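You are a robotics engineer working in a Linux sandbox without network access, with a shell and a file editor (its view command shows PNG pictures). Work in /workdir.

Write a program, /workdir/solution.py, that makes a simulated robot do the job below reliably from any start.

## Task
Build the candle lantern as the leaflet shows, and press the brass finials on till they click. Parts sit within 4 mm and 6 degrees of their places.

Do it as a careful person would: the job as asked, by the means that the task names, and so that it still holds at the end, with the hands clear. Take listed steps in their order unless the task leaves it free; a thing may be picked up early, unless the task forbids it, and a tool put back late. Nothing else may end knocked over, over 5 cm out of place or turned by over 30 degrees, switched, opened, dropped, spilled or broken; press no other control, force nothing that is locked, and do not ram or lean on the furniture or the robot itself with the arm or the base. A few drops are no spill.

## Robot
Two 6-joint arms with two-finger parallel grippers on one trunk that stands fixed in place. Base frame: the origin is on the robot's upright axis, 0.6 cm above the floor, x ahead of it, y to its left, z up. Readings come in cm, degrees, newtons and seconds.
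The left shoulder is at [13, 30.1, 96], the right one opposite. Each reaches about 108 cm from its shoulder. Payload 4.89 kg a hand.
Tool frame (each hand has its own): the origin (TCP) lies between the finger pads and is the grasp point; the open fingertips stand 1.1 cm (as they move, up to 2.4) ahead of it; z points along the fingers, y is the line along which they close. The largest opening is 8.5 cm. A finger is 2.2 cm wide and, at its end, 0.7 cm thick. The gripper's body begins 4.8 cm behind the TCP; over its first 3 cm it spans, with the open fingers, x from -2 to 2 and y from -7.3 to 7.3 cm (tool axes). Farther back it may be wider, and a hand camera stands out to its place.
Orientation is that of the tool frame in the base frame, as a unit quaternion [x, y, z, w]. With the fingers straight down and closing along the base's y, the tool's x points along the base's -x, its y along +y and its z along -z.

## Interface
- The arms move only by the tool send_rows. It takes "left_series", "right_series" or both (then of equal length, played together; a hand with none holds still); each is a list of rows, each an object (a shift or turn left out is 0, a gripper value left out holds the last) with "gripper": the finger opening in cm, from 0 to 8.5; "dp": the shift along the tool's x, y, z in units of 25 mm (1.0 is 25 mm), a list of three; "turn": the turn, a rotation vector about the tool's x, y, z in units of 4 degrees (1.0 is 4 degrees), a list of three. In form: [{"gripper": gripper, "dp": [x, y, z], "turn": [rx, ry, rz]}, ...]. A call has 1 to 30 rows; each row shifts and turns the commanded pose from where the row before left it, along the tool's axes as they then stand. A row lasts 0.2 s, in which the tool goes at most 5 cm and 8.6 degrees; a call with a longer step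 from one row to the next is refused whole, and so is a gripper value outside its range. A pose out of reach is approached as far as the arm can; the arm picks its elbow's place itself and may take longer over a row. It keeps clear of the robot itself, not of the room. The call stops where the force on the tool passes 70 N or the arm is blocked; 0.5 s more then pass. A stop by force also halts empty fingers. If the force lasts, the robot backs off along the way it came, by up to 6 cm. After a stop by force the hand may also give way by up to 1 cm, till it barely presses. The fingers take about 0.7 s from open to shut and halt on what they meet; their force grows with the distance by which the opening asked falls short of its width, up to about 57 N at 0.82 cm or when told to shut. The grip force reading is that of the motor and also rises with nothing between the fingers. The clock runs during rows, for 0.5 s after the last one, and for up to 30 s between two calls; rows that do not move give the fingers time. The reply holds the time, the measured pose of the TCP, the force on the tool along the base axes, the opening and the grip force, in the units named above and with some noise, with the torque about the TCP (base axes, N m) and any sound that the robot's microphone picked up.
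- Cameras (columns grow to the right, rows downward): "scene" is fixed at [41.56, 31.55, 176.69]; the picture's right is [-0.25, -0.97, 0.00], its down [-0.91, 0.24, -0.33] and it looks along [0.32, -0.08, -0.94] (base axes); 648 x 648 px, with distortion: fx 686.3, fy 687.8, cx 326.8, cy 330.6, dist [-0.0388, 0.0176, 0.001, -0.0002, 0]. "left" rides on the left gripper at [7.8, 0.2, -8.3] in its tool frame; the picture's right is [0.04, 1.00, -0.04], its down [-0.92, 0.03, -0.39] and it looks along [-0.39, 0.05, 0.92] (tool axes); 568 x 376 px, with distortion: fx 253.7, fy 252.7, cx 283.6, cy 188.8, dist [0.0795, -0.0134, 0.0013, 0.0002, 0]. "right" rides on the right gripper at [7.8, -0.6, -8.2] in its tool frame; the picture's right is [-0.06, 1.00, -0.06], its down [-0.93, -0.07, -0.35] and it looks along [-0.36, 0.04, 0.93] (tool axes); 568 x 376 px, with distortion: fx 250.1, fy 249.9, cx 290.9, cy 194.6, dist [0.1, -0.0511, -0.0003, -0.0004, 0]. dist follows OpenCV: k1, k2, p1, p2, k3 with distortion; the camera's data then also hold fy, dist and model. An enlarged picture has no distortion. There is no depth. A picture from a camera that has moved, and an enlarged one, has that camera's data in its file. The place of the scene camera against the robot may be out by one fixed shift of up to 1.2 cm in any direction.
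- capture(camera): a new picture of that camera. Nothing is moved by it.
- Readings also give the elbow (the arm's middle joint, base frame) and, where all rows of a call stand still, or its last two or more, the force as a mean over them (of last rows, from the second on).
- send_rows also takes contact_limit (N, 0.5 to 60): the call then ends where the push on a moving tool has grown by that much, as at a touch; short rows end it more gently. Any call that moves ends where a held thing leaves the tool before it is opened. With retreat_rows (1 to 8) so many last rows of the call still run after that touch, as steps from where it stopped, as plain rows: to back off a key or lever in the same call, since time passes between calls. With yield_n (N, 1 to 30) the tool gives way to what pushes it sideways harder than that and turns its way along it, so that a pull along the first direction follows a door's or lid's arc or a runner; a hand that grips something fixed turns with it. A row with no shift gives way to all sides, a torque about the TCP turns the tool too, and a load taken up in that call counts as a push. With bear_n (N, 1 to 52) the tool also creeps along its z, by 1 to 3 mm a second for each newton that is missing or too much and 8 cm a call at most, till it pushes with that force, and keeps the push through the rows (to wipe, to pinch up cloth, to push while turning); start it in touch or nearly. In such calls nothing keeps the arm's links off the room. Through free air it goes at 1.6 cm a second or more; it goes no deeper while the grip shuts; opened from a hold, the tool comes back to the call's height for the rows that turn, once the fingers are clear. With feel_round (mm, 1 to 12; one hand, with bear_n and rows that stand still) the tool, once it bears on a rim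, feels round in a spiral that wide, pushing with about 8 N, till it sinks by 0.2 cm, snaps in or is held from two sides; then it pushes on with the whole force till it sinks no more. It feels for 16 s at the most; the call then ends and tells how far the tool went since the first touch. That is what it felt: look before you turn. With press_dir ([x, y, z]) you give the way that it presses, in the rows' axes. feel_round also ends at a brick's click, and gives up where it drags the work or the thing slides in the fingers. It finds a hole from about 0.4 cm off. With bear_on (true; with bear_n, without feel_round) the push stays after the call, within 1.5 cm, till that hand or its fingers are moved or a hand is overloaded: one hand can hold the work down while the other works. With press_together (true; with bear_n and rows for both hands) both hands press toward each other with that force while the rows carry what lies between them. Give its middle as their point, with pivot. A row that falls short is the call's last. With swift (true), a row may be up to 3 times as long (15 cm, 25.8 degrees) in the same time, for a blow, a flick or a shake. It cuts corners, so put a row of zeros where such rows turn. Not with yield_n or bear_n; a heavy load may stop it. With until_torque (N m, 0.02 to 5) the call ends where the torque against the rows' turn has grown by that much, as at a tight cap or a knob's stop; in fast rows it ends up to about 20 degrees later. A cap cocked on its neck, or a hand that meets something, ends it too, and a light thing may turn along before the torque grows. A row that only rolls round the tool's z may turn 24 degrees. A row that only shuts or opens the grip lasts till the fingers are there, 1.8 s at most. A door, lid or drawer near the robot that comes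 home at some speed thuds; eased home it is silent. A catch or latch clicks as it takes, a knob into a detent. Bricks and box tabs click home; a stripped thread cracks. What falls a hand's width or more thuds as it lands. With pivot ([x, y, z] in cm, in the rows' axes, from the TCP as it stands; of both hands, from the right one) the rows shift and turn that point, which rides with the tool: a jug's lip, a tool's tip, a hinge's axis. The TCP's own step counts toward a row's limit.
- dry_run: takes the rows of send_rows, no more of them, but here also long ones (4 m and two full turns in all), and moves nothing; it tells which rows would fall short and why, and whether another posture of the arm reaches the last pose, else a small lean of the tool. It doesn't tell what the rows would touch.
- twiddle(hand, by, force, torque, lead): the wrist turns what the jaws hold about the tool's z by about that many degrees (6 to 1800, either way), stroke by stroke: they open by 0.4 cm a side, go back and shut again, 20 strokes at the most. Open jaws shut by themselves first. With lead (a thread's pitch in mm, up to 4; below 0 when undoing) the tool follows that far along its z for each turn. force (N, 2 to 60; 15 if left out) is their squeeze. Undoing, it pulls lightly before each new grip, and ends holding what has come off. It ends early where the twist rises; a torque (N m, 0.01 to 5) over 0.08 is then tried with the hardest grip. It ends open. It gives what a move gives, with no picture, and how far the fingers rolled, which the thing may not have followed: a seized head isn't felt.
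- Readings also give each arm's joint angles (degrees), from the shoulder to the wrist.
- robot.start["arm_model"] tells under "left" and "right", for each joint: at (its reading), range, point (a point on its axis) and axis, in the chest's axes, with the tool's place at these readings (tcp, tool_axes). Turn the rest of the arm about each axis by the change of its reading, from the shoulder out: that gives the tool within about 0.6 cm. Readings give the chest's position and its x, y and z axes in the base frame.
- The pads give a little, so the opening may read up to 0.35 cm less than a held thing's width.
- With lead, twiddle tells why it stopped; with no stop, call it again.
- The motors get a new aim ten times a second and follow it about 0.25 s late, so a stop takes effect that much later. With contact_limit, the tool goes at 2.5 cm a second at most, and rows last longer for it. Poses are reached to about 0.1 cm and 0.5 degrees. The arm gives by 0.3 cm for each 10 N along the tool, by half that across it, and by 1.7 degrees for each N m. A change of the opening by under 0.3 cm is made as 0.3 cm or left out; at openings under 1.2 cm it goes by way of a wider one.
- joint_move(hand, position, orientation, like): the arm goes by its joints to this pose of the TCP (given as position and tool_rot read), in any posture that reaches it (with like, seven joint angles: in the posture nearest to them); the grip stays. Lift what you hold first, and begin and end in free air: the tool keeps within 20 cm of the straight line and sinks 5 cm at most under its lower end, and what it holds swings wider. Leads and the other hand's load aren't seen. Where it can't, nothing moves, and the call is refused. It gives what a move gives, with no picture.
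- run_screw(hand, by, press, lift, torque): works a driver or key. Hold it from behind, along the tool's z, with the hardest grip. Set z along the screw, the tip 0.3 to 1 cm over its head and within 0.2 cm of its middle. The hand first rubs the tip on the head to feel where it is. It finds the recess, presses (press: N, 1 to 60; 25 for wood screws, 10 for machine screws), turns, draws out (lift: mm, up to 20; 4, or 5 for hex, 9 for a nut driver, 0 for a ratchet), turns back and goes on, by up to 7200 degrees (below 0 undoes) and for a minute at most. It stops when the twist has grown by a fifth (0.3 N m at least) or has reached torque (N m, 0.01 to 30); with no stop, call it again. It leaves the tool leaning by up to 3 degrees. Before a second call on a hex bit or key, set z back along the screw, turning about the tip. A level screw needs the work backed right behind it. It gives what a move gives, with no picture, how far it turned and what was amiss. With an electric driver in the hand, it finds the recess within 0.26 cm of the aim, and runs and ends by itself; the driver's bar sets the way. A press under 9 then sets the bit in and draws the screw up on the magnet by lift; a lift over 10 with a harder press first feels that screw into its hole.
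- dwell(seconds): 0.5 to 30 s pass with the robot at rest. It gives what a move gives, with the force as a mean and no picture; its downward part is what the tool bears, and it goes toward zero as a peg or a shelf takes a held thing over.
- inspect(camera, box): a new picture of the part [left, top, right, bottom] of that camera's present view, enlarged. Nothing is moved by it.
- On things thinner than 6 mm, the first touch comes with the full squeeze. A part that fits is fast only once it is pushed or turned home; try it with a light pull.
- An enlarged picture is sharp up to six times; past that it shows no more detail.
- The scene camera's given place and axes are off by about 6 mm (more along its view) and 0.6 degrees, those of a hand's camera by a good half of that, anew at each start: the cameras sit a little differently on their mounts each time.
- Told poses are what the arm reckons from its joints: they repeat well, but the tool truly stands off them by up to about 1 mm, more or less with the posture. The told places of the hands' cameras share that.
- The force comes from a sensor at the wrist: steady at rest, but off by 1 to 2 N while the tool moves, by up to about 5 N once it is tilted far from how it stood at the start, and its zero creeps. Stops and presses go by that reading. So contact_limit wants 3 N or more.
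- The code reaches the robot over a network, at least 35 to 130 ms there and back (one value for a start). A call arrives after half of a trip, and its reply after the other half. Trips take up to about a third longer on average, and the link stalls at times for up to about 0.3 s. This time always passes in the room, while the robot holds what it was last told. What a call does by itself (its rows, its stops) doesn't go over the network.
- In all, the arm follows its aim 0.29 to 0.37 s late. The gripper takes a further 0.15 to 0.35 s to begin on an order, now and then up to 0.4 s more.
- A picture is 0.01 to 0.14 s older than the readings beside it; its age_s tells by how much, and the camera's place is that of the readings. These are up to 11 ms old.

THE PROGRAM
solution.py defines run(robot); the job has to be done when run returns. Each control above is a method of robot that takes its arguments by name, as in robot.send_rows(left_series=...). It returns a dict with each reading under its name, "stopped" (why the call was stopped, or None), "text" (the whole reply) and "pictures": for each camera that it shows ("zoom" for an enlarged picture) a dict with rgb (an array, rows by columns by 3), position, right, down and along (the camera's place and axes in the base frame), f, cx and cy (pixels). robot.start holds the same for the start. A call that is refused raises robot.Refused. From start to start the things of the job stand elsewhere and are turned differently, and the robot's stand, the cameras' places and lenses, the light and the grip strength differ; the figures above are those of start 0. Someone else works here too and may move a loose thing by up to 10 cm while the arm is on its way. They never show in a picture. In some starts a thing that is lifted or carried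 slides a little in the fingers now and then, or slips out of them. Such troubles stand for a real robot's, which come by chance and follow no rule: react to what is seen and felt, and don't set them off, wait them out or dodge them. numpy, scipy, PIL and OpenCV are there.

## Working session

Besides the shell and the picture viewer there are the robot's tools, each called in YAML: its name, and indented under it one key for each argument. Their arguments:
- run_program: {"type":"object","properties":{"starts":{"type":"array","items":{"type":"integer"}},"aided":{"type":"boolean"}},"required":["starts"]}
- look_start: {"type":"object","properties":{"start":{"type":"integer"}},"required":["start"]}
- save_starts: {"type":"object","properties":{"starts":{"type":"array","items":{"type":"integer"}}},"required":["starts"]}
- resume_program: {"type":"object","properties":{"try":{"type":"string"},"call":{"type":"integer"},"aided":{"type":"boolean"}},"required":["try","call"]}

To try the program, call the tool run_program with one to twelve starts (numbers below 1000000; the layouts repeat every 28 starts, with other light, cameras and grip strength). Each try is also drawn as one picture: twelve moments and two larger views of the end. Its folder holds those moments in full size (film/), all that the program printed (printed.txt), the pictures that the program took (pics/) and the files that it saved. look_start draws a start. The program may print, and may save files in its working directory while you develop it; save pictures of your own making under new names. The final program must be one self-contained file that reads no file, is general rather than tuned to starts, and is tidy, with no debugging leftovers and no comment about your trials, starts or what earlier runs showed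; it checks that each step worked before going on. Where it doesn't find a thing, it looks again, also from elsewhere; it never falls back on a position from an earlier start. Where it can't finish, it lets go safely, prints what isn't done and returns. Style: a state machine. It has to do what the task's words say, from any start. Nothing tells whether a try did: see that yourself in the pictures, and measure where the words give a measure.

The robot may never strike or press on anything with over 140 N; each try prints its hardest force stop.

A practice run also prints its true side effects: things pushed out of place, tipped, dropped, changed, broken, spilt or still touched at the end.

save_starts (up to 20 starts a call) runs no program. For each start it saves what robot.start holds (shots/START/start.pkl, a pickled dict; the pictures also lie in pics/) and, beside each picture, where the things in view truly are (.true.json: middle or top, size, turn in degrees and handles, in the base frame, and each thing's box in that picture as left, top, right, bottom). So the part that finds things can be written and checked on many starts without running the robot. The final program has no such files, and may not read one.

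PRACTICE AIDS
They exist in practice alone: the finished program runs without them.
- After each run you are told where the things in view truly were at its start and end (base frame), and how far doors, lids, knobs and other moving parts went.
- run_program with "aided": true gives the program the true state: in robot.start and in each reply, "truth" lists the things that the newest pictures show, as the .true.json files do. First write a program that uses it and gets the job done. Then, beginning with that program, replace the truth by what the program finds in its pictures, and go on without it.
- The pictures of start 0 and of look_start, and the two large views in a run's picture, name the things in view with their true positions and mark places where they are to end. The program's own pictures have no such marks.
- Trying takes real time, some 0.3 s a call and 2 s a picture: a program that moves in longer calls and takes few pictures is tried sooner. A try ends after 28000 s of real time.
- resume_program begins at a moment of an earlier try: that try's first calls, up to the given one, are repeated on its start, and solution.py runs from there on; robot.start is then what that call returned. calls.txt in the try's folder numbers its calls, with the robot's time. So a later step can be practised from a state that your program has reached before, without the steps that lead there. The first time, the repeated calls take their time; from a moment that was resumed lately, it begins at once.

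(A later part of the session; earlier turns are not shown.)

```bash
cd /workdir && cat src/80_steps* src/90_job*
```

```text
# ---------------------------------------------------------------- looking at the work

SURVEY_POINTS = ((-4, 52), (-3, 28), (-8, 14), (-10, 0), (-8, -14), (-3, -28), (-4, -52))
SEARCHES = ((0.25, 0.15), (0.5, 0.25, 0.15), (1.2, 0.5, 0.2), (2.5, 1.2, 0.5, 0.2))


def look_at_leaflet(cell, attempt):
    """Views of the space behind the mat; from the second attempt on, a hand also looks from nearer."""
    views = [cell.look("scene", cell.patch((9, 30), (-24, 24), 24), 0)] + [cell.look(hand) for hand in HANDS]
    if attempt:
        arm = cell.arms[HANDS[attempt % 2]]
        direction = cell.mat[:3, :3] @ (-1, 0.1 * attempt * arm.kin.side, 0.8)
        T = cell.vantage(arm, apply(cell.mat, (21, 0, 13)), 45, direction)
        if T is not None:
            cell.go(arm, T)
            views.insert(0, cell.look(arm.name))
            cell.park(arm)
    return views


def look_around(cell, attempt):
    """Views of the mat and of what flanks it, from the hands and the scene camera; each attempt from other sides."""
    views, left, right = [], *cell.arms.values()
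    direction = EZ + 0.5 * (attempt > 0) * rot(EZ, 100 * attempt) @ EX
    for arm, order in ((left, SURVEY_POINTS), (right, SURVEY_POINTS[::-1])):
        for x, y in order:
            point, flank = apply(cell.mat, (x, y, 0)), abs(y) > FLANK
            if min(left, right, key=lambda a: np.linalg.norm(point - a.kin.origin)) is arm:
                T = cell.vantage(arm, point, 46 if flank or attempt % 3 == 2 else 36,
                                 EZ - 0.6 * np.sign(y) * cell.mat[:3, 1] if flank else direction)
                if T is not None:
                    cell.go(arm, T)
                    views.append(cell.look(arm.name))
        cell.park(arm)
    return views + [cell.look("scene", cell.patch((-26, 20), (y - 22, y + 22), 0), 0) for y in (-32, 0, 32)]


def lantern_play(cell, shift=0.4, turn=2.0):
    return Play(cell.built, (shift, shift, 0.05), (0, 0, turn), cell.base.T)


def lantern_support(cell, views, scenery):
    scores = np.array([edge_support(thing, views, scenery) for thing in cell.built])
    return scores[:, 0] @ scores[:, 1] / (scores[:, 1].sum() + 10)


def put_lantern(cell, T):
    change = T @ inv(cell.base.T)
    for thing in cell.built:
        thing.T = change @ thing.T


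def find_lantern(cell, views):
    """Finds what has been built so far, also if it has been moved."""
    before = cell.base.T
    fit(list(itertools.product(cell.built, views)), [lantern_play(cell)], cell.things(), (0.6, 0.25))
    if lantern_support(cell, views, cell.things()) > 0.6:
        return
    put_lantern(cell, before)
    found = Survey(cell, views, cell.fixtures + [t for t in cell.loose if t.kind == "top"]).complete(["base"])
    if not found:
        raise Setback("the lantern is not where it was")
    turn = wrap(heading(found[0].T[:3, 0]) - heading(before[:3, 0]), 90)
    put_lantern(cell, pose(np.r_[found[0].T[:2, 3], before[2, 3]], rot(EZ, turn) @ before[:3, :3]))


def lodged(cell, steps):
    """Parts as they would be had they dropped into one of the next places, or got stuck on the way in."""
    return [Thing(cell.kit.solids[step.kind], shifted(cell.base.T @ step.seat, rise * EZ), step.kind, rest=ANYHOW)
            for step in steps if step.kind == steps[0].kind for rise in np.arange(0, step.lead + 0.5, 0.4)]


def take_stock(cell, steps, attempt):
    """Finds the lantern, the loose parts for these steps, and what stands around them."""
    views = look_around(cell, attempt)
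    find_lantern(cell, views)
    survey = Survey(cell, views, cell.things())
    for part in cell.loose:
        survey.settle(part)
    kept = [part for part in cell.loose if survey.confirms(part)]
    wanted = (collections.Counter([step.kind for step in steps] + ["rack"])
              - collections.Counter(t.kind for t in kept + cell.fixtures))
    inside = survey.likeliest(lodged(cell, steps)) if cell.fields and steps and wanted[steps[0].kind] else []
    found = survey.complete(list((wanted - collections.Counter(t.kind for t in inside)).elements()))
    if not cell.fields:
        survey.adjust(kept + found, cell.onlookers)
        cell.corrections["scene"] = inv(views[-1].told) @ views[-1].T
        cell.ground = [slab(cell, *DESK, (-40, -MAT_THICKNESS)), slab(cell, *measure_mat(survey), (-2, 0))]
    cell.fields = map_surroundings(survey, FLANK + 4 * attempt)
    cell.fixtures += [t for t in found if t.kind == "rack"]
    cell.loose = kept + inside + [t for t in found if t.kind != "rack"]
    LOG.say('stock', len(kept), [(t.kind, apply(inv(cell.mat), t.middle).round(1).tolist(), t.dbg) for t in found], REJ); REJ.clear()  #DEV
    for part in list(cell.loose):
        troublesome = attempt > 0 and part in found or attempt > 1 and part.kind == steps[0].kind
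        if part not in inside and (troublesome or part.rest is ANYHOW or fitness(part, views, cell.things()) < 0.7):
            look_closer(cell, part)
        if part.kind == "candle" and part in found:
            find_wick(cell, part)


def close_views(cell, part, asides):
    """Yields enlarged views of a part, taken by the nearer hand from above and so much aside."""
    arm = min(cell.arms.values(), key=lambda a: np.linalg.norm(part.middle - a.kin.origin))
    for aside in asides:
        T = cell.vantage(arm, part.middle, 32, EZ + aside)
        if T is not None:
            cell.go(arm, T)
            yield cell.look(arm.name, outline([part]), 1.5)


def look_closer(cell, part):
    """Fits a loose part anew, as seen from close by and from three sides; forgets it if it is none after all."""
    views = list(close_views(cell, part, [0.6 * rot(EZ, yaw) @ EX for yaw in (80, 180, 280)]))
    seen = part.at(part.T)
    support = Survey(cell, views, cell.things(but=part)).settle(seen)
    LOG.say('closer', part.kind, len(views), support, sixD(inv(cell.mat) @ seen.T))  #DEV
    if support > 0.7:
        part.T, part.rest = seen.T, seen.rest
    elif support < 0.55 and len(views) > 1:
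        cell.loose.remove(part)


def wick_evidence(cell, view, candle, end):
    """Above 0 if the view shows a thin stub at the upper end of the candle posed so, below 0 if it shows none."""
    heights = cell.kit.candle_height + np.linspace(0.3, 0.75, 6)
    stub = apply(end, np.outer(heights, EZ))
    pixels = view.project(stub)
    stub = stub[view.shows(pixels) & ~view.hidden(stub, [candle]) & (sample(view.rgb, pixels[None])[0].min(1) < 248)]
    if len(stub) < 3 or view.hidden(apply(end, turned([(0.6, z) for z in heights], 8)), cell.things(candle)).any():
        return 0.0
    pixels_per_cm = view.f / np.linalg.norm(stub[0] - view.T[:3, 3])
    disc = cv2.getStructuringElement(cv2.MORPH_ELLIPSE, (round(0.4 * pixels_per_cm) | 1,) * 2)
    grey = np.log(cv2.GaussianBlur(view.rgb.mean(2, dtype=np.float32), (0, 0), 1) + 10)
    ridges = cv2.morphologyEx(grey, cv2.MORPH_CLOSE, disc) - cv2.morphologyEx(grey, cv2.MORPH_OPEN, disc)
    contrast = np.median(sample(cv2.dilate(ridges, disc), view.project(stub)[None]))
    LOG.say('wick', view.camera, contrast)  #DEV
    return float(np.clip(contrast - 0.06, -0.03, 0.2))


def find_wick(cell, candle):
    """Turns the candle's pose end for end if the wick is not at its upper end."""
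    ends = candle.T, candle.T @ pose(cell.kit.candle_height * EZ, rot(EY, 180))
    asides = -0.3 * EX, 0.5 * ends[0][:3, 2], 0.5 * ends[1][:3, 2]
    lead = 0.03 * candle.T[2, 2]  # it is unlikely to stand on its wick
    for view in itertools.chain([cell.look("scene", outline([candle]), 1.5)], close_views(cell, candle, asides)):
        lead += wick_evidence(cell, view, candle, ends[0]) - wick_evidence(cell, view, candle, ends[1])
        if abs(lead) > 0.05:
            break
    candle.T = ends[0] if lead >= 0 else ends[1]


def without_spin(part, before):
    """A round part's pose, turned about its own axis no more than the pose before."""
    if part.kind not in ROUND:
        return part.T
    return pose(part.T[:3, 3], turn_onto(before[:3, 2], part.T[:3, 2]) @ before[:3, :3])


def refit(part, play, views, scenery, searches):
    """Fits a part where it is expected; wider searches follow while the fit is not good. Returns its support."""
    expected, best, pose_of_best = part.T, -1.0, None
    for reaches in searches:
        part.T = expected
        fit([(part, view) for view in views], [play()], scenery, reaches)
        support = fitness(part, views, scenery)
        LOG.say('  refit', part.kind, reaches[0], *[edge_support(part, [v], scenery) for v in views], sixD(inv(expected) @ without_spin(part, expected)))  #DEV
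        if support > best + 0.04:
            best, pose_of_best = support, without_spin(part, expected)
        if best > 0.78:
            break
    part.T = pose_of_best
    return best


def sight_part(cell, arm, part):
    """Measures a loose part with the camera of the hand that is about to pick it."""
    survey = Survey(cell, [cell.look(arm.name, outline([part]), 1.5)], cell.things(but=part))
    seen, other = part.at(part.T), part.at(part.T)
    support = refit(seen, lambda: resting_play(seen), survey.views, survey.known, SEARCHES[:3])
    if support < 0.86 and survey.colour_support(seen) > 0 and (better := survey.settle(other) - 0.05) > support:
        support, seen = better, other
    LOG.say('  colour', support, survey.colour_support(seen))  #DEV
    if support < 0.85 and support + 0.3 * survey.colour_support(seen) < 0.8:
        raise Setback(f"the {NAMES[part.kind]} is not where it was")
    part.T, part.rest = without_spin(seen, part.T), seen.rest


def sight_lantern(cell, arm, extra, lantern):
    """Views from both hands of the lantern (if given) and one more thing; all is placed as this hand sees it."""
    marks = Thing(pads(round(arm.width, 2)), arm.at)
    views = [cell.look(hand.name, outline([extra, marks] + lantern), 1.5) for hand in (arm, cell.other(arm))]
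    for view in views:
        view.screens = [Thing(t.solid, t.T, fuzz=-0.03) for t in view.screens if not t.kind]
    plays = [Play(views[1:], 0.2, 0.03)] + ([lantern_play(cell)] if lantern else [])
    scenery = cell.things() + [extra]
    for reaches in SEARCHES[1:]:
        fit(list(itertools.product(lantern or [marks], views)), plays, scenery, reaches)
        LOG.say('  lantern', *[float(lantern_support(cell, [v], scenery)) for v in views], 'pads', *[edge_support(marks, [v], scenery) for v in views], *[(p.used * p.sigma)[[0, 1, 2, 5]] * (1, 1, 1, 57) for p in plays])  #DEV
        if not lantern or lantern_support(cell, views, scenery) > 0.6:
            return views
    raise Setback("the lantern is not where it was")


def sight_load(cell, arm, at_lantern):
    """Measures how the part sits in the fingers."""
    load = arm.load
    held = load.at(arm.at @ load.T)
    views = sight_lantern(cell, arm, held, cell.built if at_lantern else [])
    contact = arm.at @ pose((fingertip(arm.width) - 0.7) * EZ)
    turn = (3 if load.kind in ROUND + ("top",) else 0.7, 6, 1.5)
    if refit(held, lambda: Play([held], (0.4, 0.08, 0.4), turn, contact), views, cell.things(), SEARCHES) < 0.5:
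        raise Setback(f"the {NAMES[load.kind]} is not seen in the fingers")
    load.T = inv(arm.at) @ held.T


def sight_seated(cell, arm, step):
    """The part of a step as it is seen on the lantern; if it does not show from here, the hand looks from elsewhere."""
    part = Thing(cell.kit.solids[step.kind], cell.base.T @ step.seat, step.kind, rest=ANYHOW)
    for direction in (None, (-0.5, 0.4, 1), (-0.5, -0.4, 1)):
        if direction and (T := cell.vantage(arm, part.middle, 30, cell.base.T[:3, :3] @ direction)) is not None:
            cell.go(arm, T)
        views = sight_lantern(cell, arm, part, cell.built)
        part.T = cell.base.T @ step.seat
        if refit(part, lambda: Play([part], (0.12, 0.12, 0.6), 2), views, cell.things(), SEARCHES[:3]) > 0.67:
            return part
    raise Setback(f"the {NAMES[step.kind]} is not seen in its place")


def is_seated(part, seat):
    return any(alike(seat @ turn, without_spin(part, seat), 0.35, 5) for turn in symmetries(part.kind))


# ---------------------------------------------------------------- handling the parts

TOUCH, HARDEST_PRESS = 6.0, 55.0  # N


def creep(arm, T, step=0.45, limit=TOUCH):
    """Goes straight to T, slowly and only as far as the first touch. Returns how far short of T that came."""
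    touched = arm.follow(line(arm.aim, T, step, 3) + [T], contact_limit=limit)
    return gap(arm.at, T)[0] if touched else 0.0


def glide(arm, T, step=1.2):
    stopped = arm.follow(line(arm.aim, T, step, 4) + [T])
    if stopped:
        raise Setback(stopped)


def insert(arm, T):
    """Lowers the load till the tool is at T; where the load meets a rim, the tool feels round for the way in."""
    creep(arm, T)
    for _ in range(2):
        if arm.at[2, 3] - T[2, 3] > 0.45:
            arm.follow([arm.aim] * 2, bear_n=10, feel_round=3, press_dir=(-arm.at[2, :3]).round(4).tolist())
            arm.aim = arm.at.copy()


def close_on(arm, T, grip, part):
    """Goes in from the standoff and shuts the fingers on a part."""
    glide(arm, standoff(T, grip))
    if creep(arm, T) > 0.25:
        glide(arm, standoff(T, grip))
        raise Setback(f"the fingers touched something on their way to the {NAMES[part.kind]}")
    opening = arm.opening
    if abs(arm.grip(grip.width - 0.55 if part.kind == "candle" else max(grip.width - 0.9, 0)) + 0.08 - grip.width) > 0.3:
        arm.grip(opening)
        glide(arm, standoff(T, grip))
        raise Setback(f"the fingers did not close on the {NAMES[part.kind]}")


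def let_go(arm, grip, opening):
    arm.grip(opening)
    glide(arm, arm.kin.nearest(standoff(arm.aim, grip)), 1.0)


def lift_clear(cell, arm):
    """Feels its way straight up, till the hand is above all parts."""
    arm.aim = arm.at.copy()
    rise = cell.table + 22 - arm.at[2, 3]
    if rise > 0.5:
        arm.follow(arm.climb(arm.aim, rise)[1:], contact_limit=2.5 * TOUCH)


def push_along(cell, arm, start, end):
    """Lowers the shut fingertips to start, feels its way to end and draws them back."""
    cell.go(arm, shifted(start, 4 * EZ), 0)
    if creep(arm, start):
        glide(arm, shifted(arm.aim, 0.4 * EZ))
    creep(arm, shifted(end, (arm.aim[2, 3] - end[2, 3]) * EZ), 0.3)
    glide(arm, shifted(arm.aim, unit(start[:3, 3] - end[:3, 3])))
    lift_clear(cell, arm)


def set_down(cell, arm):
    """Lowers the load onto a bare place till it touches, however it sits in the fingers, and lets go."""
    load, things = arm.load, cell.obstacles(arm)
    turns = [arm.at[:3, :3]] + [tool_down(yaw) for yaw in range(0, 360, 45)]
    for place, R in itertools.product(bare_places(cell, load.kind), turns):
        T = resting(load.solid, R @ load.T[:3, :3], place + 5 * EZ) @ inv(load.T)
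        if (cell.room(arm, shifted(T, -5 * EZ), arm.width, things) > -0.3
                and cell.route(arm, arm.aim, T, arm.width, things, load)):
            cell.travel(arm, T)
< truncated lines 306-343 >
... * way + 0.01 * push * (1, 1, 0))
        arm.follow(line(arm.aim, deeper, 0.2) + [deeper] * 2, contact_limit=4 * TOUCH)
    glide(arm, arm.kin.nearest(shifted(T, 2.5 * EZ)))
    return arm.clicks > clicks


# ---------------------------------------------------------------- the job

class State(enum.Enum):
    """Each state is carried out by the method of Job with its name, which returns the next state."""
    CALIBRATE = enum.auto()
    READ_LEAFLET = enum.auto()
    SURVEY = enum.auto()
    PREPARE = enum.auto()
    PLAN = enum.auto()
    PICK = enum.auto()
    SLIDE = enum.auto()
    NUDGE = enum.auto()
    CARRY = enum.auto()
    PUT = enum.auto()
    CHECK = enum.auto()
    PRESS = enum.auto()
    RECOVER = enum.auto()
    REPLAN = enum.auto()
    SET_DOWN = enum.auto()
    FINISH = enum.auto()
    END = enum.auto()


class Job:
    """The state machine that builds the lantern."""

    PATIENCE = 6  # setbacks in a row
    MOVES = 30    # moves planned without a part going in
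    NUDGES = 4    # likewise
    PRESSES = 3   # tries to make one finial click

    def __init__(self, robot):
        self.cell = Cell(robot)
        self.todo = None       # the leaflet's steps that are left
        self.unclicked = {}    # the finials that sit loose on their pegs, and how often each was pressed
        self.pick_hold = self.put_hold = None
        self.step = None       # the step that the present move completes, if it does
        self.set_aside = []
        self.setbacks = 0      # since a part last went in
        self.moves = 0         # likewise
        self.nudges = 0        # likewise
        self.misses = 0        # since the last pick

    def run(self):
        state = State.CALIBRATE
        while state is not State.END:
            LOG.say(state.name, 'cpu', round(time.process_time()))  #DEV
            try:
                state = getattr(self, state.name.lower())()
            except Setback as setback:
                print(LOG.n, end=' '); LOG.say('SETBACK', setback)  #DEV
                print(f"{state.name.lower()}: {setback}")
                self.setbacks += 1
                state = State.RECOVER if self.setbacks <= self.PATIENCE else State.FINISH

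    @property
    def arm(self):
        return self.put_hold.arm

    @property
    def holding(self):
        return any(arm.load for arm in self.cell.arms.values())

    @property
    def next_steps(self):
        return [step for step in self.todo if step.kind == self.todo[0].kind]

    @property
    def whim(self):
        """After a setback, some chance enters the choice of grips, so that a bad one is not tried over and over."""
        return 8.0 * max(self.setbacks - 1, 0)

    def calibrate(self):
        cell = self.cell
        first_sight(cell)
        arm = calibrate(cell, self.setbacks)
        cell.park(arm)
        onlookers = ("scene", cell.other(arm).name)
        for camera in onlookers:
            if not calibrate_onlooker(cell, camera):
                raise Setback(f"the {camera} camera does not show the base")
        cell.onlookers, self.setbacks = onlookers, 0
        return State.READ_LEAFLET

    def read_leaflet(self):
        cell = self.cell
        views = look_at_leaflet(cell, self.setbacks)
        leaflet = find_leaflet(cell, views)
        tiers = leaflet and (read_tiers(leaflet, views[:1]) or read_tiers(leaflet, views))
        if not tiers:
            raise Setback("the leaflet could not be read")
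        cell.fixtures = [leaflet]
        self.todo, self.setbacks = leaflet_steps(cell.kit, tiers), 0
        return State.SURVEY

    def survey(self):
        take_stock(self.cell, self.todo, self.setbacks)
        self.tick_off()
        return State.PREPARE

    def tick_off(self):
        """Counts a loose part as built in if it sits in one of the next places. Returns whether one does."""
        cell = self.cell
        for step, part in itertools.product(self.next_steps, cell.loose):
            if part.kind == step.kind and is_seated(part, cell.base.T @ step.seat):
                part.T = cell.base.T @ step.seat
                cell.loose.remove(part)
                cell.built.append(part)
                if part.kind == "finial":
                    self.unclicked[part] = 0
                self.todo = [other for other in self.todo if other is not step]
                self.setbacks = self.moves = self.nudges = 0
                cell.misgrips.clear()
                return True
        return False

    def prepare(self):
        """Before the first post goes in: draws the base within reach, and clears the parts that it would hem in."""
        cell = self.cell
        if len(cell.built) > 1:
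            return State.PLAN
        place, in_way = base_place(cell, self.todo)
        for part in itertools.chain(in_way, hemmed_in(cell, place, self.todo)):
            if self.set_aside.count(part) < 3 and self.begin(move_aside(cell, part)):
                self.set_aside.append(part)
                return State.PICK
        if place is not cell.base.T and not in_way:
            here = Spot(cell.base.T, 0.0, part=cell.base)
            if self.begin(Planner(cell, "base", [here], [Spot(place, 0.0)], whim=self.whim).first_move()):
                return State.PICK
        return State.PLAN

    def begin(self, move, step=None, goal=None):
        if self.moves >= self.MOVES:
            raise Setback("too many moves have led nowhere")
        if move is not None:
            self.moves += 1
            self.pick_hold, self.put_hold = move[0], move[-1]
            self.step = step if self.put_hold.spot is goal else None
            LOG.say('move', self.arm.name, move[0].spot.part and move[0].spot.part.kind, self.step and self.step.kind, *[(angle_between(h.T[:3, 2], -EZ), h.opening - h.grip.width) for h in move], *[self.arm.kin.joints(h.T).round() for h in move], sixD(move[0].grip.T))  #DEV
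        return move is not None

    def begin_step(self, starts, held=None):
        """Looks for a way to bring a part to one of the next places."""
        for step in self.next_steps[:2 + self.setbacks]:
            goal = seat_of(self.cell.base.T, step)
            if self.begin(Planner(self.cell, step.kind, starts, [goal], held, self.whim).first_move(), step, goal):
                return True
        return False

    def plan(self):
        """Plans the next move toward the leaflet's next step; a part that is in the way is dealt with first."""
        cell = self.cell
        if any(count < self.PRESSES for count in self.unclicked.values()):
            return State.PRESS
        if not self.todo:
            return State.FINISH
        kind = self.todo[0].kind
        strays = [part for part in cell.loose if lies_on_base(cell, part)]
        parts = [part for part in strays or cell.loose if part.kind == kind]
        if not parts and not strays:
            raise Setback(f"no {NAMES[kind]} is to be seen")
        if parts and self.begin_step([spot_of(cell, part) for part in parts]):
            return State.PICK

        def nearness(other):
            return min(np.linalg.norm(other.middle - part.middle) for part in parts + strays)

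        for other in sorted(cell.loose, key=nearness):
            if (nearness(other) < 11 and (other in strays or other not in parts) and self.set_aside.count(other) < 3
                    and self.begin(move_aside(cell, other, self.whim))):
                self.set_aside.append(other)
                return State.PICK
        return State.NUDGE

    def nudge(self):
        """Pushes a part into the open if, after a second look, it still lies too near something to be gripped."""
        cell, kind = self.cell, self.todo[0].kind
        for part in cell.loose if self.setbacks and self.nudges < self.NUDGES else ():
            if part.kind == kind and (stroke := nudge_stroke(cell, part)):
                LOG.say('nudge', stroke[0].name, sixD(stroke[1]), sixD(stroke[2]))  #DEV
                self.nudges += 1
                push_along(cell, *stroke)
                cell.loose.remove(part)
                return State.SURVEY
        raise Setback(f"there is no way to bring a {NAMES[kind]} to its place")

    def pick(self):
        """Measures the part from close by, grips it and lifts it free."""
        cell, (arm, spot, grip, T, opening) = self.cell, self.pick_hold
        part, before = spot.part, spot.part.T
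        cell.take_up(arm, [T, self.put_hold.T])
        cell.travel(arm, standoff(T, grip), opening)
        sight_part(cell, arm, part)
        T = part.T @ inv(before) @ T
        if not alike(T, self.pick_hold.T, 0.3, 4):
            return State.PREPARE
        cell.misgrips.append(T)
        close_on(arm, T, grip, part)
        cell.misgrips.pop()
        if part is cell.base:
            return State.SLIDE
        cell.loose.remove(part)
        part.T = inv(arm.at) @ T @ inv(grip.T)
        arm.load, self.misses = part, 0
        glide(arm, shifted(T, spot.lead * EZ), 0.8)
        return State.CARRY

    def slide(self):
        """Draws the bare base over the mat."""
        arm, grip, start = self.arm, self.put_hold.grip, self.arm.at
        try:
            creep(arm, shifted(self.put_hold.T, (arm.aim[2, 3] - self.put_hold.T[2, 3]) * EZ), limit=2 * TOUCH)
        finally:
            put_lantern(self.cell, arm.at @ inv(start) @ self.cell.base.T)
            let_go(arm, grip, self.put_hold.opening)
        sight_part(self.cell, arm, self.cell.base)
        return State.PLAN

    def target(self):
        """The tool pose that puts the load, as it sits in the fingers, at its spot."""
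        arm, spot, grip, T, _ = self.put_hold
        now = seat_of(self.cell.base.T, self.step).T if self.step else spot.T
        return now @ inv(spot.T) @ T @ inv(grip.T) @ inv(arm.load.T)

    def carry(self):
        """Brings the load over its spot and measures it there."""
        cell, arm, lead = self.cell, self.arm, self.put_hold.spot.lead
        for _ in range(3):
            before = self.target()
            cell.travel(arm, arm.kin.nearest(shifted(before, (lead + 2) * EZ)))
            sight_load(cell, arm, self.step is not None)
            if not alike(self.put_hold.T, self.target(), 1.5, 8):
                return State.REPLAN
            if alike(before, self.target(), 0.6, 5):
                return State.PUT
        raise Setback(f"the {NAMES[arm.load.kind]} keeps sliding in the fingers")

    def put(self):
        """Lowers the load into its place, or onto a bare place, and lets go."""
        cell, (arm, spot, grip, _, opening) = self.cell, self.put_hold
        part, T = arm.load, self.target()
        entry = shifted(T, spot.lead * EZ)
        glide(arm, entry)
        (insert if self.step else creep)(arm, shifted(T, -0.05 * EZ))
        LOG.say('put', arm.at[:3, 3] - T[:3, 3], gap(arm.at, T))  #DEV
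        if arm.at[2, 3] - T[2, 3] > 0.55:
            glide(arm, entry)
            raise Setback(f"the {NAMES[part.kind]} did not go in")
        part.T, arm.load = arm.at @ part.T, None
        let_go(arm, grip, opening)
        if self.step:
            return State.CHECK
        part.T = self.put_hold.T @ inv(grip.T)
        part.rest = Rest(lifts=(outline([part])[:, 2].min() - cell.table,) * 2)
        cell.loose.append(part)
        return State.SURVEY if self.misses else State.PREPARE

    def check(self):
        """Looks whether the part sits in its place; if not, it counts as loose again."""
        self.cell.loose.append(sight_seated(self.cell, self.arm, self.step))
        if not self.tick_off():
            raise Setback(f"the {NAMES[self.step.kind]} does not sit right")
        return State.PLAN

    def press(self):
        """Presses a finial home with the shut fingertips."""
        cell = self.cell
        finial = min(self.unclicked, key=self.unclicked.get)
        arm, T = press_pose(cell, finial, 10.0 * self.unclicked[finial])
        self.unclicked[finial] += 1
        LOG.say('presser', arm.name, angle_between(T[:3, 2], -EZ), arm.kin.joints(T).round())  #DEV
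        before = finial.middle
        cell.go(arm, shifted(T, 2.5 * EZ), 0)
        sight_lantern(cell, arm, finial, cell.built)
        if not press_home(arm, shifted(T, finial.middle - before)):
            raise Setback("the finial did not click")
        del self.unclicked[finial]
        return State.PLAN

    def recover(self):
        """Goes back as far as the setback calls for."""
        cell = self.cell
        if not cell.onlookers:
            return State.CALIBRATE
        if self.todo is None:
            return State.READ_LEAFLET
        self.misses += 1
        if self.holding and self.misses == 1:
            find_lantern(cell, [cell.look(camera, cell.patch((-20, 14), (-20, 20))) for camera in cell.lenses])
            return State.CARRY
        for arm in cell.arms.values():
            lift_clear(cell, arm)
        if self.holding:
            return State.REPLAN if self.misses == 2 else State.SET_DOWN
        return State.SURVEY

    def replan(self):
        """Plans anew from the grip as it is now: to the part's place or, after setbacks, back onto the mat."""
        load = self.arm.load
        held = self.arm, grip_at(load.solid, inv(load.T), self.put_hold.grip.width)
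        onward = self.misses < 2 and load.kind == self.todo[0].kind and self.begin_step([], held)
        if onward or self.begin(move_aside(self.cell, load, self.whim, held)):
            self.cell.take_up(self.arm, [self.put_hold.T])
            return State.CARRY
        return State.SET_DOWN

    def set_down(self):
        set_down(self.cell, self.arm)
        return State.SURVEY

    def finish(self):
        """Lets go of what is held, takes the hands clear and tells what is not done."""
        cell = self.cell
        for arm in sorted(cell.arms.values(), key=lambda a: gap(a.at, cell.mat)[0]) if cell.built else ():
            with contextlib.suppress(Setback):
                if arm.load:
                    lift_clear(cell, arm)
                    set_down(cell, arm)
            with contextlib.suppress(Setback):
                lift_clear(cell, arm)
                cell.park(arm)
        if self.todo is None:
            print("Not done: no part of the lantern has been put in.")
            return State.END
        counts = collections.Counter(step.kind for step in self.todo)
        left = [f"{count} x {NAMES[kind]} not put in" for kind, count in counts.items()]
        left += [f"{len(self.unclicked)} x finial not heard to click"] * bool(self.unclicked)
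        print(f"Not done: {', '.join(left)}." if left else "The lantern is built, and all four finials clicked.")
        print('t', round(LOG.t), 'n', LOG.n, 'cpu', round(time.process_time()))  #DEV
        return State.END


def run(robot):
    job = Job(robot)  #DEV
    try: return job.run()  #DEV
    except Exception: return traceback.print_exc(file=sys.stdout)  #DEV
    finally: LOG.save(job.cell)  #DEV
    Job(robot).run()
```

```bash
cd /workdir && sed -n 300,346p src/80_steps.py; grep -n "SETBACK" runs/025_start44/log.txt; awk '$1>=350 && $1<=392' runs/025_start44/log.txt | cut -c1-210
```

```text
    turns = [arm.at[:3, :3]] + [tool_down(yaw) for yaw in range(0, 360, 45)]
    for place, R in itertools.product(bare_places(cell, load.kind), turns):
        T = resting(load.solid, R @ load.T[:3, :3], place + 5 * EZ) @ inv(load.T)
        if (cell.room(arm, shifted(T, -5 * EZ), arm.width, things) > -0.3
                and cell.route(arm, arm.aim, T, arm.width, things, load)):
            cell.travel(arm, T)
            break
    creep(arm, shifted(arm.aim, (cell.table - MAT_THICKNESS - arm.aim[2, 3]) * EZ))
    arm.load = None
    arm.grip(arm.width + 2)
    lift_clear(cell, arm)


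def press_pose(cell, finial, whim):
    """An arm and a tool pose in which the shut fingertips just touch a finial's crown, as upright as can be."""
    crown, options = apply(finial.T, cell.kit.finial_height * EZ), []
    for arm in cell.arms.values():
        outward = heading(crown - arm.kin.origin)
        for lean, side, roll in itertools.product(range(0, 41, 5), (0, -25, 25), (0, 90, -90, 180)):
            R = tool_down(outward + side + roll, lean, outward + side)
            edge = -unit(R[2] * (1, 1, 0)) * (PAD_HALF - 0.1, PAD_THICK - 0.1, 0) * min(lean / 15, 1)
            T = pose(crown - R @ (edge + fingertip(0) * EZ), R)
            strain = arm.kin.strain(np.array([T, shifted(T, 2.5 * EZ)])).max()
            options.append((strain + lean + 0.1 * gap(arm.at, T)[0] + whim * cell.random.random(), arm, T))
    for cost, arm, T in sorted(options, key=lambda option: option[0]):
        if cost < np.inf and cell.room(arm, shifted(T, -0.5 * EZ), 0, cell.things(but=finial)) > 0.3:
            return arm, T
    raise Setback("no hand can press this finial")


def press_home(arm, T):
    """Pushes straight down from above T, harder and harder till it clicks. Returns whether it did."""
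    above = shifted(T, 1.0 * EZ)
    glide(arm, above)
    arm.follow([above] * 2)
    zero, clicks = arm.force, arm.clicks
    way = unit(-EZ - 0.5 * T[2, 2] * T[:3, 2])  # the arm gives most along the tool
    creep(arm, shifted(T, -1.2 * EZ), 0.3)
    for _ in range(14):
        push = arm.force - zero
        LOG.say('press', push, arm.at[:3, 3] - T[:3, 3])  #DEV
        if arm.clicks > clicks or push[2] > HARDEST_PRESS or gap(arm.at, T)[0] > 0.7:
            break
        deeper = shifted(arm.aim, 0.35 * way + 0.01 * push * (1, 1, 0))
        arm.follow(line(arm.aim, deeper, 0.2) + [deeper] * 2, contact_limit=4 * TOUCH)
    glide(arm, arm.kin.nearest(shifted(T, 2.5 * EZ)))
    return arm.clicks > clicks
328:217 437 SETBACK the part slipped out of the fingers
574:384 787 SETBACK the finial did not click
625:424 865 SETBACK the finial did not click
684:476 976 SETBACK the finial did not click
350 716   refit finial 0.25 [1.0, 76.0] [-0.05, 0.08, 0.01, 0.58, -0.1, 0.0]
350 716   colour 0.92 0.69
351 717    > right 2  [73.36, 17.11, 80.64] w 3.8 F [-0.6, 4.0, 0.8] 
352 719    > right 7 {'contact_limit': 6.0} [73.86, 19.27, 79.39] w 3.8 F [-1.5, 3.1, 1.1] 
353 721    > right 1  [73.85, 19.26, 79.4] w 2.0 F [-1.6, 3.1, 1.0] 
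354 723    > right 4  [73.85, 19.26, 81.04] w 2.0 F [-0.1, 3.5, 0.1] 
354 723 CARRY cpu 145
355 730    > right 30  [86.88, -4.22, 101.49] w 2.0 F [-1.5, 0.8, -0.1] 
356 732    > right 6  [86.9, -4.18, 95.46] w 2.0 F [-1.0, 0.6, 0.6] 
358 732   lantern 0.88 0.85 pads [0.61, 120.0] [0.72, 115.0] [-0.14, 0.16, -0.13, -0.01] [-0.06, 0.01, 0.2, -0.04]
358 732   refit finial 0.25 [0.92, 74.0] [1.0, 22.0] [-0.07, -0.01, 0.08, 0.58, -2.6, -0.0]
358 732 PUT cpu 146
359 734    > right 3  [86.84, -4.05, 93.6] w 2.0 F [-1.5, 1.0, -0.5] 
360 735    > right 4 {'contact_limit': 6.0} [86.85, -4.08, 92.98] w 2.0 F [-0.7, 0.4, 1.8] {'stopped': "stopped in row 4 (right hand): TOUCH; the commanded pose now lies on the row's line, as far along
361 753    > right 2 {'bear_n': 10, 'feel_round': 3, 'press_dir': [0.4599, 0.0059, 0.8879]} [86.89, -3.84, 92.96] w 2.0 F [-1.0, 0.6, 7.8] {'the right tool went since the first touch': [0.05, 0.23, -0.01]}
362 756    > right 2 {'bear_n': 10, 'feel_round': 3, 'press_dir': [0.4743, 0.0071, 0.8803]} [86.89, -3.74, 92.15] w 2.0 F [-0.5, -0.4, 7.0] {'stopped': 'stopped in row 2 (right hand): it sank and bears again, o
362 756 put [-0.03, 0.31, -0.22] [0.38, 0.7]
363 758    > right 1  [86.93, -3.79, 92.19] w 3.8 F [-0.2, -1.0, 1.7] 
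364 759    > right 4  [85.86, -4.25, 94.29] w 3.84 F [-0.6, 1.1, 0.5] 
364 759 CHECK cpu 146
366 759   lantern 0.85 0.85 pads [0.97, 202.0] [0.71, 123.0] [-0.12, 0.19, -0.29, -0.01] [-0.07, 0.1, 0.02, -0.21]
366 759   refit finial 0.25 [0.98, 73.0] [0.82, 65.0] [-0.0, 0.06, 0.05, 0.19, -0.34, -0.0]
366 759 PLAN cpu 147
366 759 PRESS cpu 147
366 759 presser right 10.0 [16.0, 59.0, 33.0, 102.0, 88.0, -9.0]
367 762    > right 7  [88.18, -3.22, 96.61] w 0.0 F [-1.2, -0.1, -0.3] 
369 762   lantern 0.85 0.84 pads [0.26, 44.0] [0.58, 81.0] [-0.1, 0.21, -0.3, -0.0] [-0.01, 0.01, 0.01, -0.05]
370 765    > right 3  [88.2, -3.26, 95.28] w 0.0 F [-0.9, -0.1, 0.1] 
371 766    > right 2  [88.19, -3.25, 95.28] w 0.0 F [-0.8, 0.1, 0.4] 
372 768    > right 9 {'contact_limit': 6.0} [88.16, -3.23, 94.27] w 0.0 F [-0.7, 0.2, 1.6] {'stopped': "stopped in row 7 (right hand): TOUCH; the commanded pose now lies on the row's line, as far along
372 768 press [0.08, 0.12, 1.18] [0.01, 0.04, 0.05]
373 770    > right 4 {'contact_limit': 24.0} [88.16, -3.23, 94.25] w 0.0 F [-0.9, 0.1, 6.3] 
373 770 press [-0.09, -0.02, 5.87] [0.01, 0.04, 0.03]
374 771    > right 4 {'contact_limit': 24.0} [88.17, -3.22, 94.25] w 0.0 F [-1.2, -0.1, 11.1] 
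374 771 press [-0.43, -0.19, 10.71] [0.02, 0.05, 0.03]
375 773    > right 4 {'contact_limit': 24.0} [88.19, -3.21, 94.24] w 0.0 F [-1.6, -0.3, 15.7] 
375 773 press [-0.79, -0.35, 15.25] [0.04, 0.06, 0.02]
376 774    > right 4 {'contact_limit': 24.0} [88.2, -3.19, 94.23] w 0.0 F [-1.9, -0.5, 21.8] 
376 774 press [-1.16, -0.56, 21.34] [0.05, 0.08, 0.01]
377 776    > right 4 {'contact_limit': 24.0} [88.19, -3.22, 94.23] w 0.0 F [-2.0, -0.1, 26.8] 
377 776 press [-1.27, -0.16, 26.42] [0.04, 0.05, 0.01]
378 777    > right 4 {'contact_limit': 24.0} [88.2, -3.19, 94.23] w 0.0 F [-2.0, -0.6, 31.5] 
378 777 press [-1.24, -0.68, 31.11] [0.05, 0.08, 0.01]
379 779    > right 4 {'contact_limit': 24.0} [88.22, -3.2, 94.23] w 0.0 F [-2.5, -0.5, 37.5] 
379 779 press [-1.75, -0.62, 37.07] [0.07, 0.07, 0.01]
380 780    > right 4 {'contact_limit': 24.0} [88.24, -3.23, 94.23] w 0.0 F [-3.1, 0.1, 42.1] 
380 780 press [-2.28, -0.01, 41.66] [0.09, 0.04, 0.01]
381 782    > right 4 {'contact_limit': 24.0} [88.25, -3.18, 94.23] w 0.0 F [-3.0, -1.2, 48.0] 
381 782 press [-2.19, -1.29, 47.53] [0.1, 0.09, 0.01]
382 784    > right 4 {'contact_limit': 24.0} [88.27, -3.19, 94.22] w 0.0 F [-3.6, -1.2, 52.7] 
382 784 press [-2.77, -1.23, 52.3] [0.12, 0.08, -0.0]
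383 785    > right 4 {'contact_limit': 24.0} [88.23, -3.19, 94.22] w 0.0 F [-2.8, -0.9, 57.7] 
383 785 press [-2.06, -0.99, 57.24] [0.08, 0.08, -0.0]
384 787    > right 7  [88.09, -3.36, 96.77] w 0.0 F [-1.1, -0.6, -0.9] 
384 787 SETBACK the finial did not click
384 787 RECOVER cpu 148
385 789    > right 3 {'contact_limit': 15.0} [88.11, -3.32, 98.93] w 0.0 F [-1.1, 0.1, -1.6] 
385 789 SURVEY cpu 148
386 792    > right 10  [57.82, -11.25, 109.02] w 8.48 F [-1.6, 1.0, 0.3] 
387 798    > left 25  [91.33, 40.9, 108.0] w 8.48 F [-0.4, -0.1, -0.6] 
389 804    > left 30  [92.06, 39.97, 101.14] w 8.48 F [-0.7, -0.7, -0.3] 
390 806    > left 2  [92.06, 39.97, 101.16] w 8.48 F [-0.4, -0.5, -0.3] 
392 808    > left 6  [84.72, 30.47, 100.0] w 8.48 F [-0.5, -0.7, 0.0] 
```

```bash
cd /workdir && grep -n "heard\|^36[0-2] " runs/025_start44/log.txt | cut -c1-520; cat src/20_arm.py | sed -n 95,167p; ls runs/025_start44; cat runs/025_start44/printed.txt
```

```text
512:346 703    > left 4 {'contact_limit': 24.0} [93.5, 4.91, 94.19] w 0.0 F [-0.8, 0.8, 14.4] {'heard': 'snap'}
533:360 735    > right 4 {'contact_limit': 6.0} [86.85, -4.08, 92.98] w 2.0 F [-0.7, 0.4, 1.8] {'stopped': "stopped in row 4 (right hand): TOUCH; the commanded pose now lies on the row's line, as far along
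534:361 753    > right 2 {'bear_n': 10, 'feel_round': 3, 'press_dir': [0.4599, 0.0059, 0.8879]} [86.89, -3.84, 92.96] w 2.0 F [-1.0, 0.6, 7.8] {'the right tool went since the first touch': [0.05, 0.23, -0.01]}
535:362 756    > right 2 {'bear_n': 10, 'feel_round': 3, 'press_dir': [0.4743, 0.0071, 0.8803]} [86.89, -3.74, 92.15] w 2.0 F [-0.5, -0.4, 7.0] {'stopped': 'stopped in row 2 (right hand): it sank and bears again, or is held from two sides; the commanded 
536:362 756 put [-0.03, 0.31, -0.22] [0.38, 0.7]
747:534 1101    > left 4 {'contact_limit': 24.0} [79.57, 1.86, 93.95] w 0.0 F [-0.9, 0.9, 16.6] {'heard': 'snap'}
818:578 1192    > left 4 {'contact_limit': 24.0} [84.86, 10.44, 93.98] w 0.0 F [-1.5, 0.5, 18.3] {'heard': 'snap'}
        self.aim = self.at.copy()
        self.opening = min(self.width, 8.5)

    def note(self, reply):
        self.reply = reply
        self.at = pose(reply[self.name + "_position"],
                       Rotation.from_quat(reply[self.name + "_tool_rot"]).as_matrix())
        self.width = reply[self.name + "_width"]
        self.joints = np.delete(reply[self.name + "_joint angles"], 2)
        self.force = np.array(reply.get(self.name + "_mean force", reply[self.name + "_force"]))
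        self.clicks += any(sound in str(reply.get("heard")) for sound in ("snap", "click"))

    def send(self, rows, **options):
        try:
            self.note(self.robot.send_rows(**{self.name + "_series": rows}, **options))
        except self.robot.Refused as refusal:
            raise Setback(f"a move of the {self.name} arm was refused: {refusal}") from refusal
        LOG.call(self, rows, options)  #DEV
        stopped = self.reply["stopped"]
        if self.load and ("left the tool" in str(stopped) or self.width < self.opening + 0.12):
            self.load, self.aim = None, self.at.copy()
            raise Setback("the part slipped out of the fingers")
        return stopped

    def follow(self, path, opening=None, from_row=0, **options):
        """Runs through the poses of path. Returns why it stopped early, or None."""
        rows, here = [], self.aim
        for T in path:
            step = inv(here) @ T
            rows.append({"dp": (step[:3, 3] / 2.5).round(6).tolist(),
                         "turn": (rotvec(step[:3, :3]) / 4).round(6).tolist()})
            here = T
        if opening is not None:
            self.opening = rows[from_row]["gripper"] = float(np.clip(opening, 0, 8.5))
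        if self.load and len(rows) > 11 and not options and LOG.dice(self).random() < LOG.INJECT.get(self.load.kind, 0):  #DEV
            k = LOG.dice(self).integers(1, min(len(rows), 28) - 4); rows = rows[:k + 5]; rows[k]['gripper'] = self.width + 0.9; LOG.say('INJECT', self.load.kind, k); LOG.INJECT[self.load.kind] *= 0.4; self.load = None  #DEV
            self.send(rows); self.aim = self.at.copy(); raise Setback('INJECTED drop')  #DEV
        for first in range(0, len(rows), 30):
            stopped = self.send(rows[first:first + 30], **options)
            if stopped:
                self.aim = self.at.copy()
                return stopped
            self.aim = path[min(first + 30, len(path)) - 1].copy()
            dist, angle = gap(self.aim, self.at)
            if not options and (dist > 2.0 or angle > 6):
                self.aim = self.at.copy()
                raise Setback(f"the {self.name} arm fell short by {dist:.1f} cm and {angle:.0f} degrees")
        return None

    def swing(self, A, B, pull=0.0):
        """Poses from A to B that turn the tool as the joints allow, bowed toward the shoulder by pull."""
        qa, qb = self.kin.joints(np.array([A, B]))
        path = [A]
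        for t in np.linspace(0, 1, 3 + round(gap(A, B)[0] / 2 + pull + abs(qa - qb).max() / 3))[1:-1]:
            p = A[:3, 3] + (B[:3, 3] - A[:3, 3]) * t
            p += pull * math.sin(math.pi * t) * unit((self.kin.origin - p) * (1, 1, 0))
            path.append(self.kin.nearest(pose(p, self.kin.frames(qa + (qb - qa) * t)[0][:3, :3])))
        return thinned(path + [B])

    def climb(self, A, rise):
        """Poses from A (included) upward: straight, as far as the reach allows."""
        return [A] + [self.kin.nearest(shifted(A, z * EZ)) for z in np.linspace(0, rise, math.ceil(rise) + 1)[1:]]

    def grip(self, opening):
        self.follow([self.aim], opening)
        return self.width


def thinned(path, step=4.4, turn=7.8):
    """Poses along a path (its first left out), evenly spaced so that each row keeps within its limits."""
    rows = np.cumsum([0] + [max(np.divide(gap(A, B), (step, turn))) + 1e-6 for A, B in zip(path, path[1:])])
    places = np.interp(np.linspace(0, rows[-1], math.ceil(rows[-1]) + 1)[1:-1], rows, np.arange(len(path)))
    return [blend(path[int(place)], path[int(place) + 1], place % 1) for place in places] + path[-1:]
calls.txt
film
film.png
log.pkl
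log.txt
pics
printed.txt
solution.py
tiers [ 0.042 -0.083]
217 carry: the part slipped out of the fingers
384 press: the finial did not click
424 press: the finial did not click
476 press: the finial did not click
Not done: 1 x finial not heard to click.
t 1198 n 581 cpu 205
```

```bash
cd /workdir && grep -h "snap" runs/0*/log.txt | grep -o "F \[[^]]*\]" | awk -F, '{gsub(/\]/,"",$3); print $3}' | sort -n | awk '{a[NR]=$1} END{print NR, a[1],a[2],a[3],a[4],a[5],a[int(NR*0.1)],a[int(NR/2)],a[int(NR*0.9)],a[NR-1],a[NR]}'; grep -h "snap" runs/0*/log.txt | grep -v "contact_limit': 24" | cut -c1-250 | tail
```

```text
70 9.2 9.6 10.0 10.8 10.9 11.6 25.5 46.0 50.6 52.5
279 510    > left 4  [89.39, 21.24, 93.26] w 0.0 F [-1.3, 0.7, 15.5] {'heard': 'snap'}
```

```bash
cd /workdir && sed -n 360,366p runs/025_start44/calls.txt | cut -c1-700; cat src/05_dev.py | cut -c1-420
```

```text
360 735.3 s send_rows
361 752.7 s send_rows
362 756.3 s send_rows
363 757.6 s send_rows
364 759.2 s send_rows
365 759.3 s inspect
366 759.4 s inspect
import pickle, time, traceback, sys  #DEV
class LOG:  #DEV
    lines, views, t, n, cell = [], [], 0.0, 0, None  #DEV
    INJECT, rng = dict(), None  #DEV
    def dice(arm):  #DEV
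        LOG.rng = LOG.rng or np.random.default_rng(int(arm.robot.start['pictures']['scene']['rgb'].sum())); return LOG.rng  #DEV
    def say(*a):  #DEV
        LOG.lines.append('%d %.0f ' % (LOG.n, LOG.t) + ' '.join(str(np.round(x, 2).tolist()) if isinstance(x, (float, np.floating, np.ndarray, tuple)) else str(x) for x in a))  #DEV
    def call(arm, rows, options):  #DEV
        LOG.t, LOG.n = arm.reply['time_s'], LOG.n + 1  #DEV
        extra = {k: v for k, v in arm.reply.items() if not k.startswith(('left', 'right', 'chest', 'stopped ', 'hardest', 'stops')) and k not in ('text', 'pictures', 'time_s') and v}  #DEV
        LOG.say('   >', arm.name, len(rows), options or '', arm.at[:3, 3], 'w', float(arm.width), 'F', arm.force.round(1), str(extra or '').replace('the force on the tool changed by as much as was asked', 'TOUCH')[:110])  #DEV
    def view(cell, v):  #DEV
        LOG.n += 1  #DEV
        LOG.views.append((LOG.n, v.camera, cv2.imencode('.png', v.rgb)[1], v.f, v.centre, v.told, v.T.copy(), v.mat_tint, {n: (a.at.copy(), a.joints.copy(), a.width) for n, a in cell.arms.items()}, [[(t.kind, t.T.copy(), t.rest and tuple(t.rest)) for t in g] for g in (cell.fixtures, cell.built, cell.loose)]))  #DEV
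    def save(cell):  #DEV
        open('log.txt', 'w').write('\n'.join(LOG.lines) + '\n')  #DEV
        pickle.dump(dict(views=LOG.views, start=dict(cell.robot.start), scale=cell.kit.scale, mat=cell.mat, corrections=cell.corrections, tints=cell.mat_tints, fields=[f.__dict__ for f in cell.fields], ground=[g.solid.vertices for g in cell.ground]), open('log.pkl', 'wb'))  #DEV
def sixD(T): return np.r_[T[:3, 3], rotvec(T[:3, :3])]  #DEV
```

```bash
cd /workdir && cat > solution.py <<'E'
def run(robot):
    print({k: v for k, v in robot.start.items() if k not in ('pictures', 'arm_model')})
E
```

```text
(no output)
```

resume_program:
  try: "025_start44"
  call: 362

```text
start 44: the program ran to its end; ended at 771 s after 0 calls; force stops 0; side effects: lantern post1 is still touched; lantern slat6 is still touched; picture: runs/029_start44/film.png
truly, at the start (base frame, cm): grooved post middle [99.9, 32.2, 83.7], turned 83.0 degrees; grooved post middle [98.7, 26.5, 83.7], turned 78.0 degrees; grooved post middle [93.8, 33.5, 83.7], turned 78.0 degrees; grooved post middle [92.6, 27.8, 83.7], turned 78.0 degrees; teal slat middle [82.4, 35.1, 79.3], turned -113.0 degrees; teal slat middle [84.2, -23.3, 79.3], turned 78.0 degrees; teal slat middle [87.1, 31.9, 79.3], turned -102.0 degrees; teal slat middle [77.8, -22.0, 79.3], turned 78.0 degrees; red slat middle [87.4, -24.0, 79.3], turned 78.0 degrees; red slat middle [81.0, -22.7, 79.3], turned 78.0 degrees; red slat middle [74.6, -21.4, 79.3], turned -102.0 degrees; red slat middle [90.6, -24.7, 79.3], turned -102.0 degrees; pillar candle middle [79.2, 26.3, 80.8], turned -27.0 degrees; lantern top middle [74.8, -7.5, 81.5], turned 152.0 degrees; brass finial middle [84.6, 25.3, 78.1], turned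 -57.0 degrees; brass finial middle [85.2, 16.8, 78.1], turned -177.0 degrees
truly, at the end (base frame, cm): grooved post middle [93.3, 5.0, 83.9], turned 59.0 degrees; grooved post middle [87.9, -3.7, 83.9], turned 59.0 degrees; grooved post middle [84.7, 10.2, 83.9], turned 58.0 degrees; grooved post middle [79.5, 1.6, 83.9], turned 59.0 degrees; teal slat middle [83.7, -1.0, 81.6], turned 148.0 degrees; teal slat middle [82.1, 5.9, 81.6], turned 59.0 degrees; teal slat middle [89.0, 7.5, 81.6], turned 149.0 degrees; teal slat middle [90.7, 0.7, 81.6], turned -121.0 degrees; red slat middle [82.1, 5.9, 86.0], turned 59.0 degrees; red slat middle [90.7, 0.7, 86.0], turned -121.0 degrees; red slat middle [83.7, -1.1, 86.0], turned 147.0 degrees; red slat middle [89.0, 7.5, 86.0], turned 149.0 degrees; pillar candle middle [86.4, 3.3, 83.2], turned -60.0 degrees; lantern top middle [74.9, -7.4, 81.5], turned 152.0 degrees; brass finial middle [84.7, 25.4, 78.1], turned 32.0 degrees; brass finial middle [85.2, 16.7, 78.1], turned -88.0 degrees
{'stopped': None, 'text': "time_s: 771.0\nleft_position: [71.14, 36.07, 107.58]\nleft_tool_rot: [0.436, 0.857, -0.126, 0.243]\nleft_force: [0.6, 0.3, 1.1]\nleft_mean force: [0.66, 0.22, 1.18]\nleft_moment: [-0.02, 0.08, -0.03]\nleft_width: 8.52\nleft_grip_force: 0.0\nleft_joint angles: [-17.8, 12.1, 0.0, 94.6, 117.5, 59.9, -68.7]\nleft_elbow: [14.71, 44.11, 137.49]\nright_position: [86.87, -4.24, 90.86]\nright_tool_rot: [-0.23, 0.942, 0.055, 0.238]\nright_force: [2.3, 3.9, 6.6]\nright_mean force: [-1.05, 2.18, 8.17]\nright_moment: [0.13, -0.26, -0.04]\nright_width: 1.12\nright_grip_force: 1.6\nright_joint angles: [14.9, 49.1, 0.0, 65.5, 142.5, 84.5, -11.2]\nright_elbow: [36.9, -33.11, 123.79]\nright joints allow a turn about the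 tool's z of: [180.0, -160.0]\nthe right tool went since the first touch: [-0.26, 0.05, 0.0]\nchest position: [-0.0, 0.02, 96.0]\nchest axes: [[1.0, 0.0, 0.0001], [0.0, 1.0, -0.0001], [-0.0001, 0.0001, 1.0]]", 'time_s': 771.0, 'left_position': [71.14, 36.07, 107.58], 'left_tool_rot': [0.436, 0.857, -0.126, 0.243], 'left_force': [0.6, 0.3, 1.1], 'left_mean force': [0.66, 0.22, 1.18], 'left_moment': [-0.02, 0.08, -0.03], 'left_width': 8.52, 'left_grip_force': 0.0, 'left_joint angles': [-17.8, 12.1, 0.0, 94.6, 117.5, 59.9, -68.7], 'left_elbow': [14.71, 44.11, 137.49], 'right_position': [86.87, -4.24, 90.86], 'right_tool_rot': [-0.23, 0.942, 0.055, 0.238], 'right_force': [2.3, 3.9, 6.6], 'right_mean force': [-1.05, 2.18, 8.17], 'right_moment': [0.13, -0.26, -0.04], 'right_width': 1.12, 'right_grip_force': 1.6, 'right_joint angles': [14.9, 49.1, 0.0, 65.5, 142.5, 84.5, -11.2], 'right_elbow': [36.9, -33.11, 123.79], "right joints allow a turn about the tool's z of": [180.0, -160.0], 'the right tool went since the first touch': [-0.26, 0.05, 0.0], 'chest position': [-0.0, 0.02, 96.0], 'chest axes': [[1.0, 0.0, 0.0001], [0.0, 1.0, -0.0001], [-0.0001, 0.0001, 1.0]]}
```

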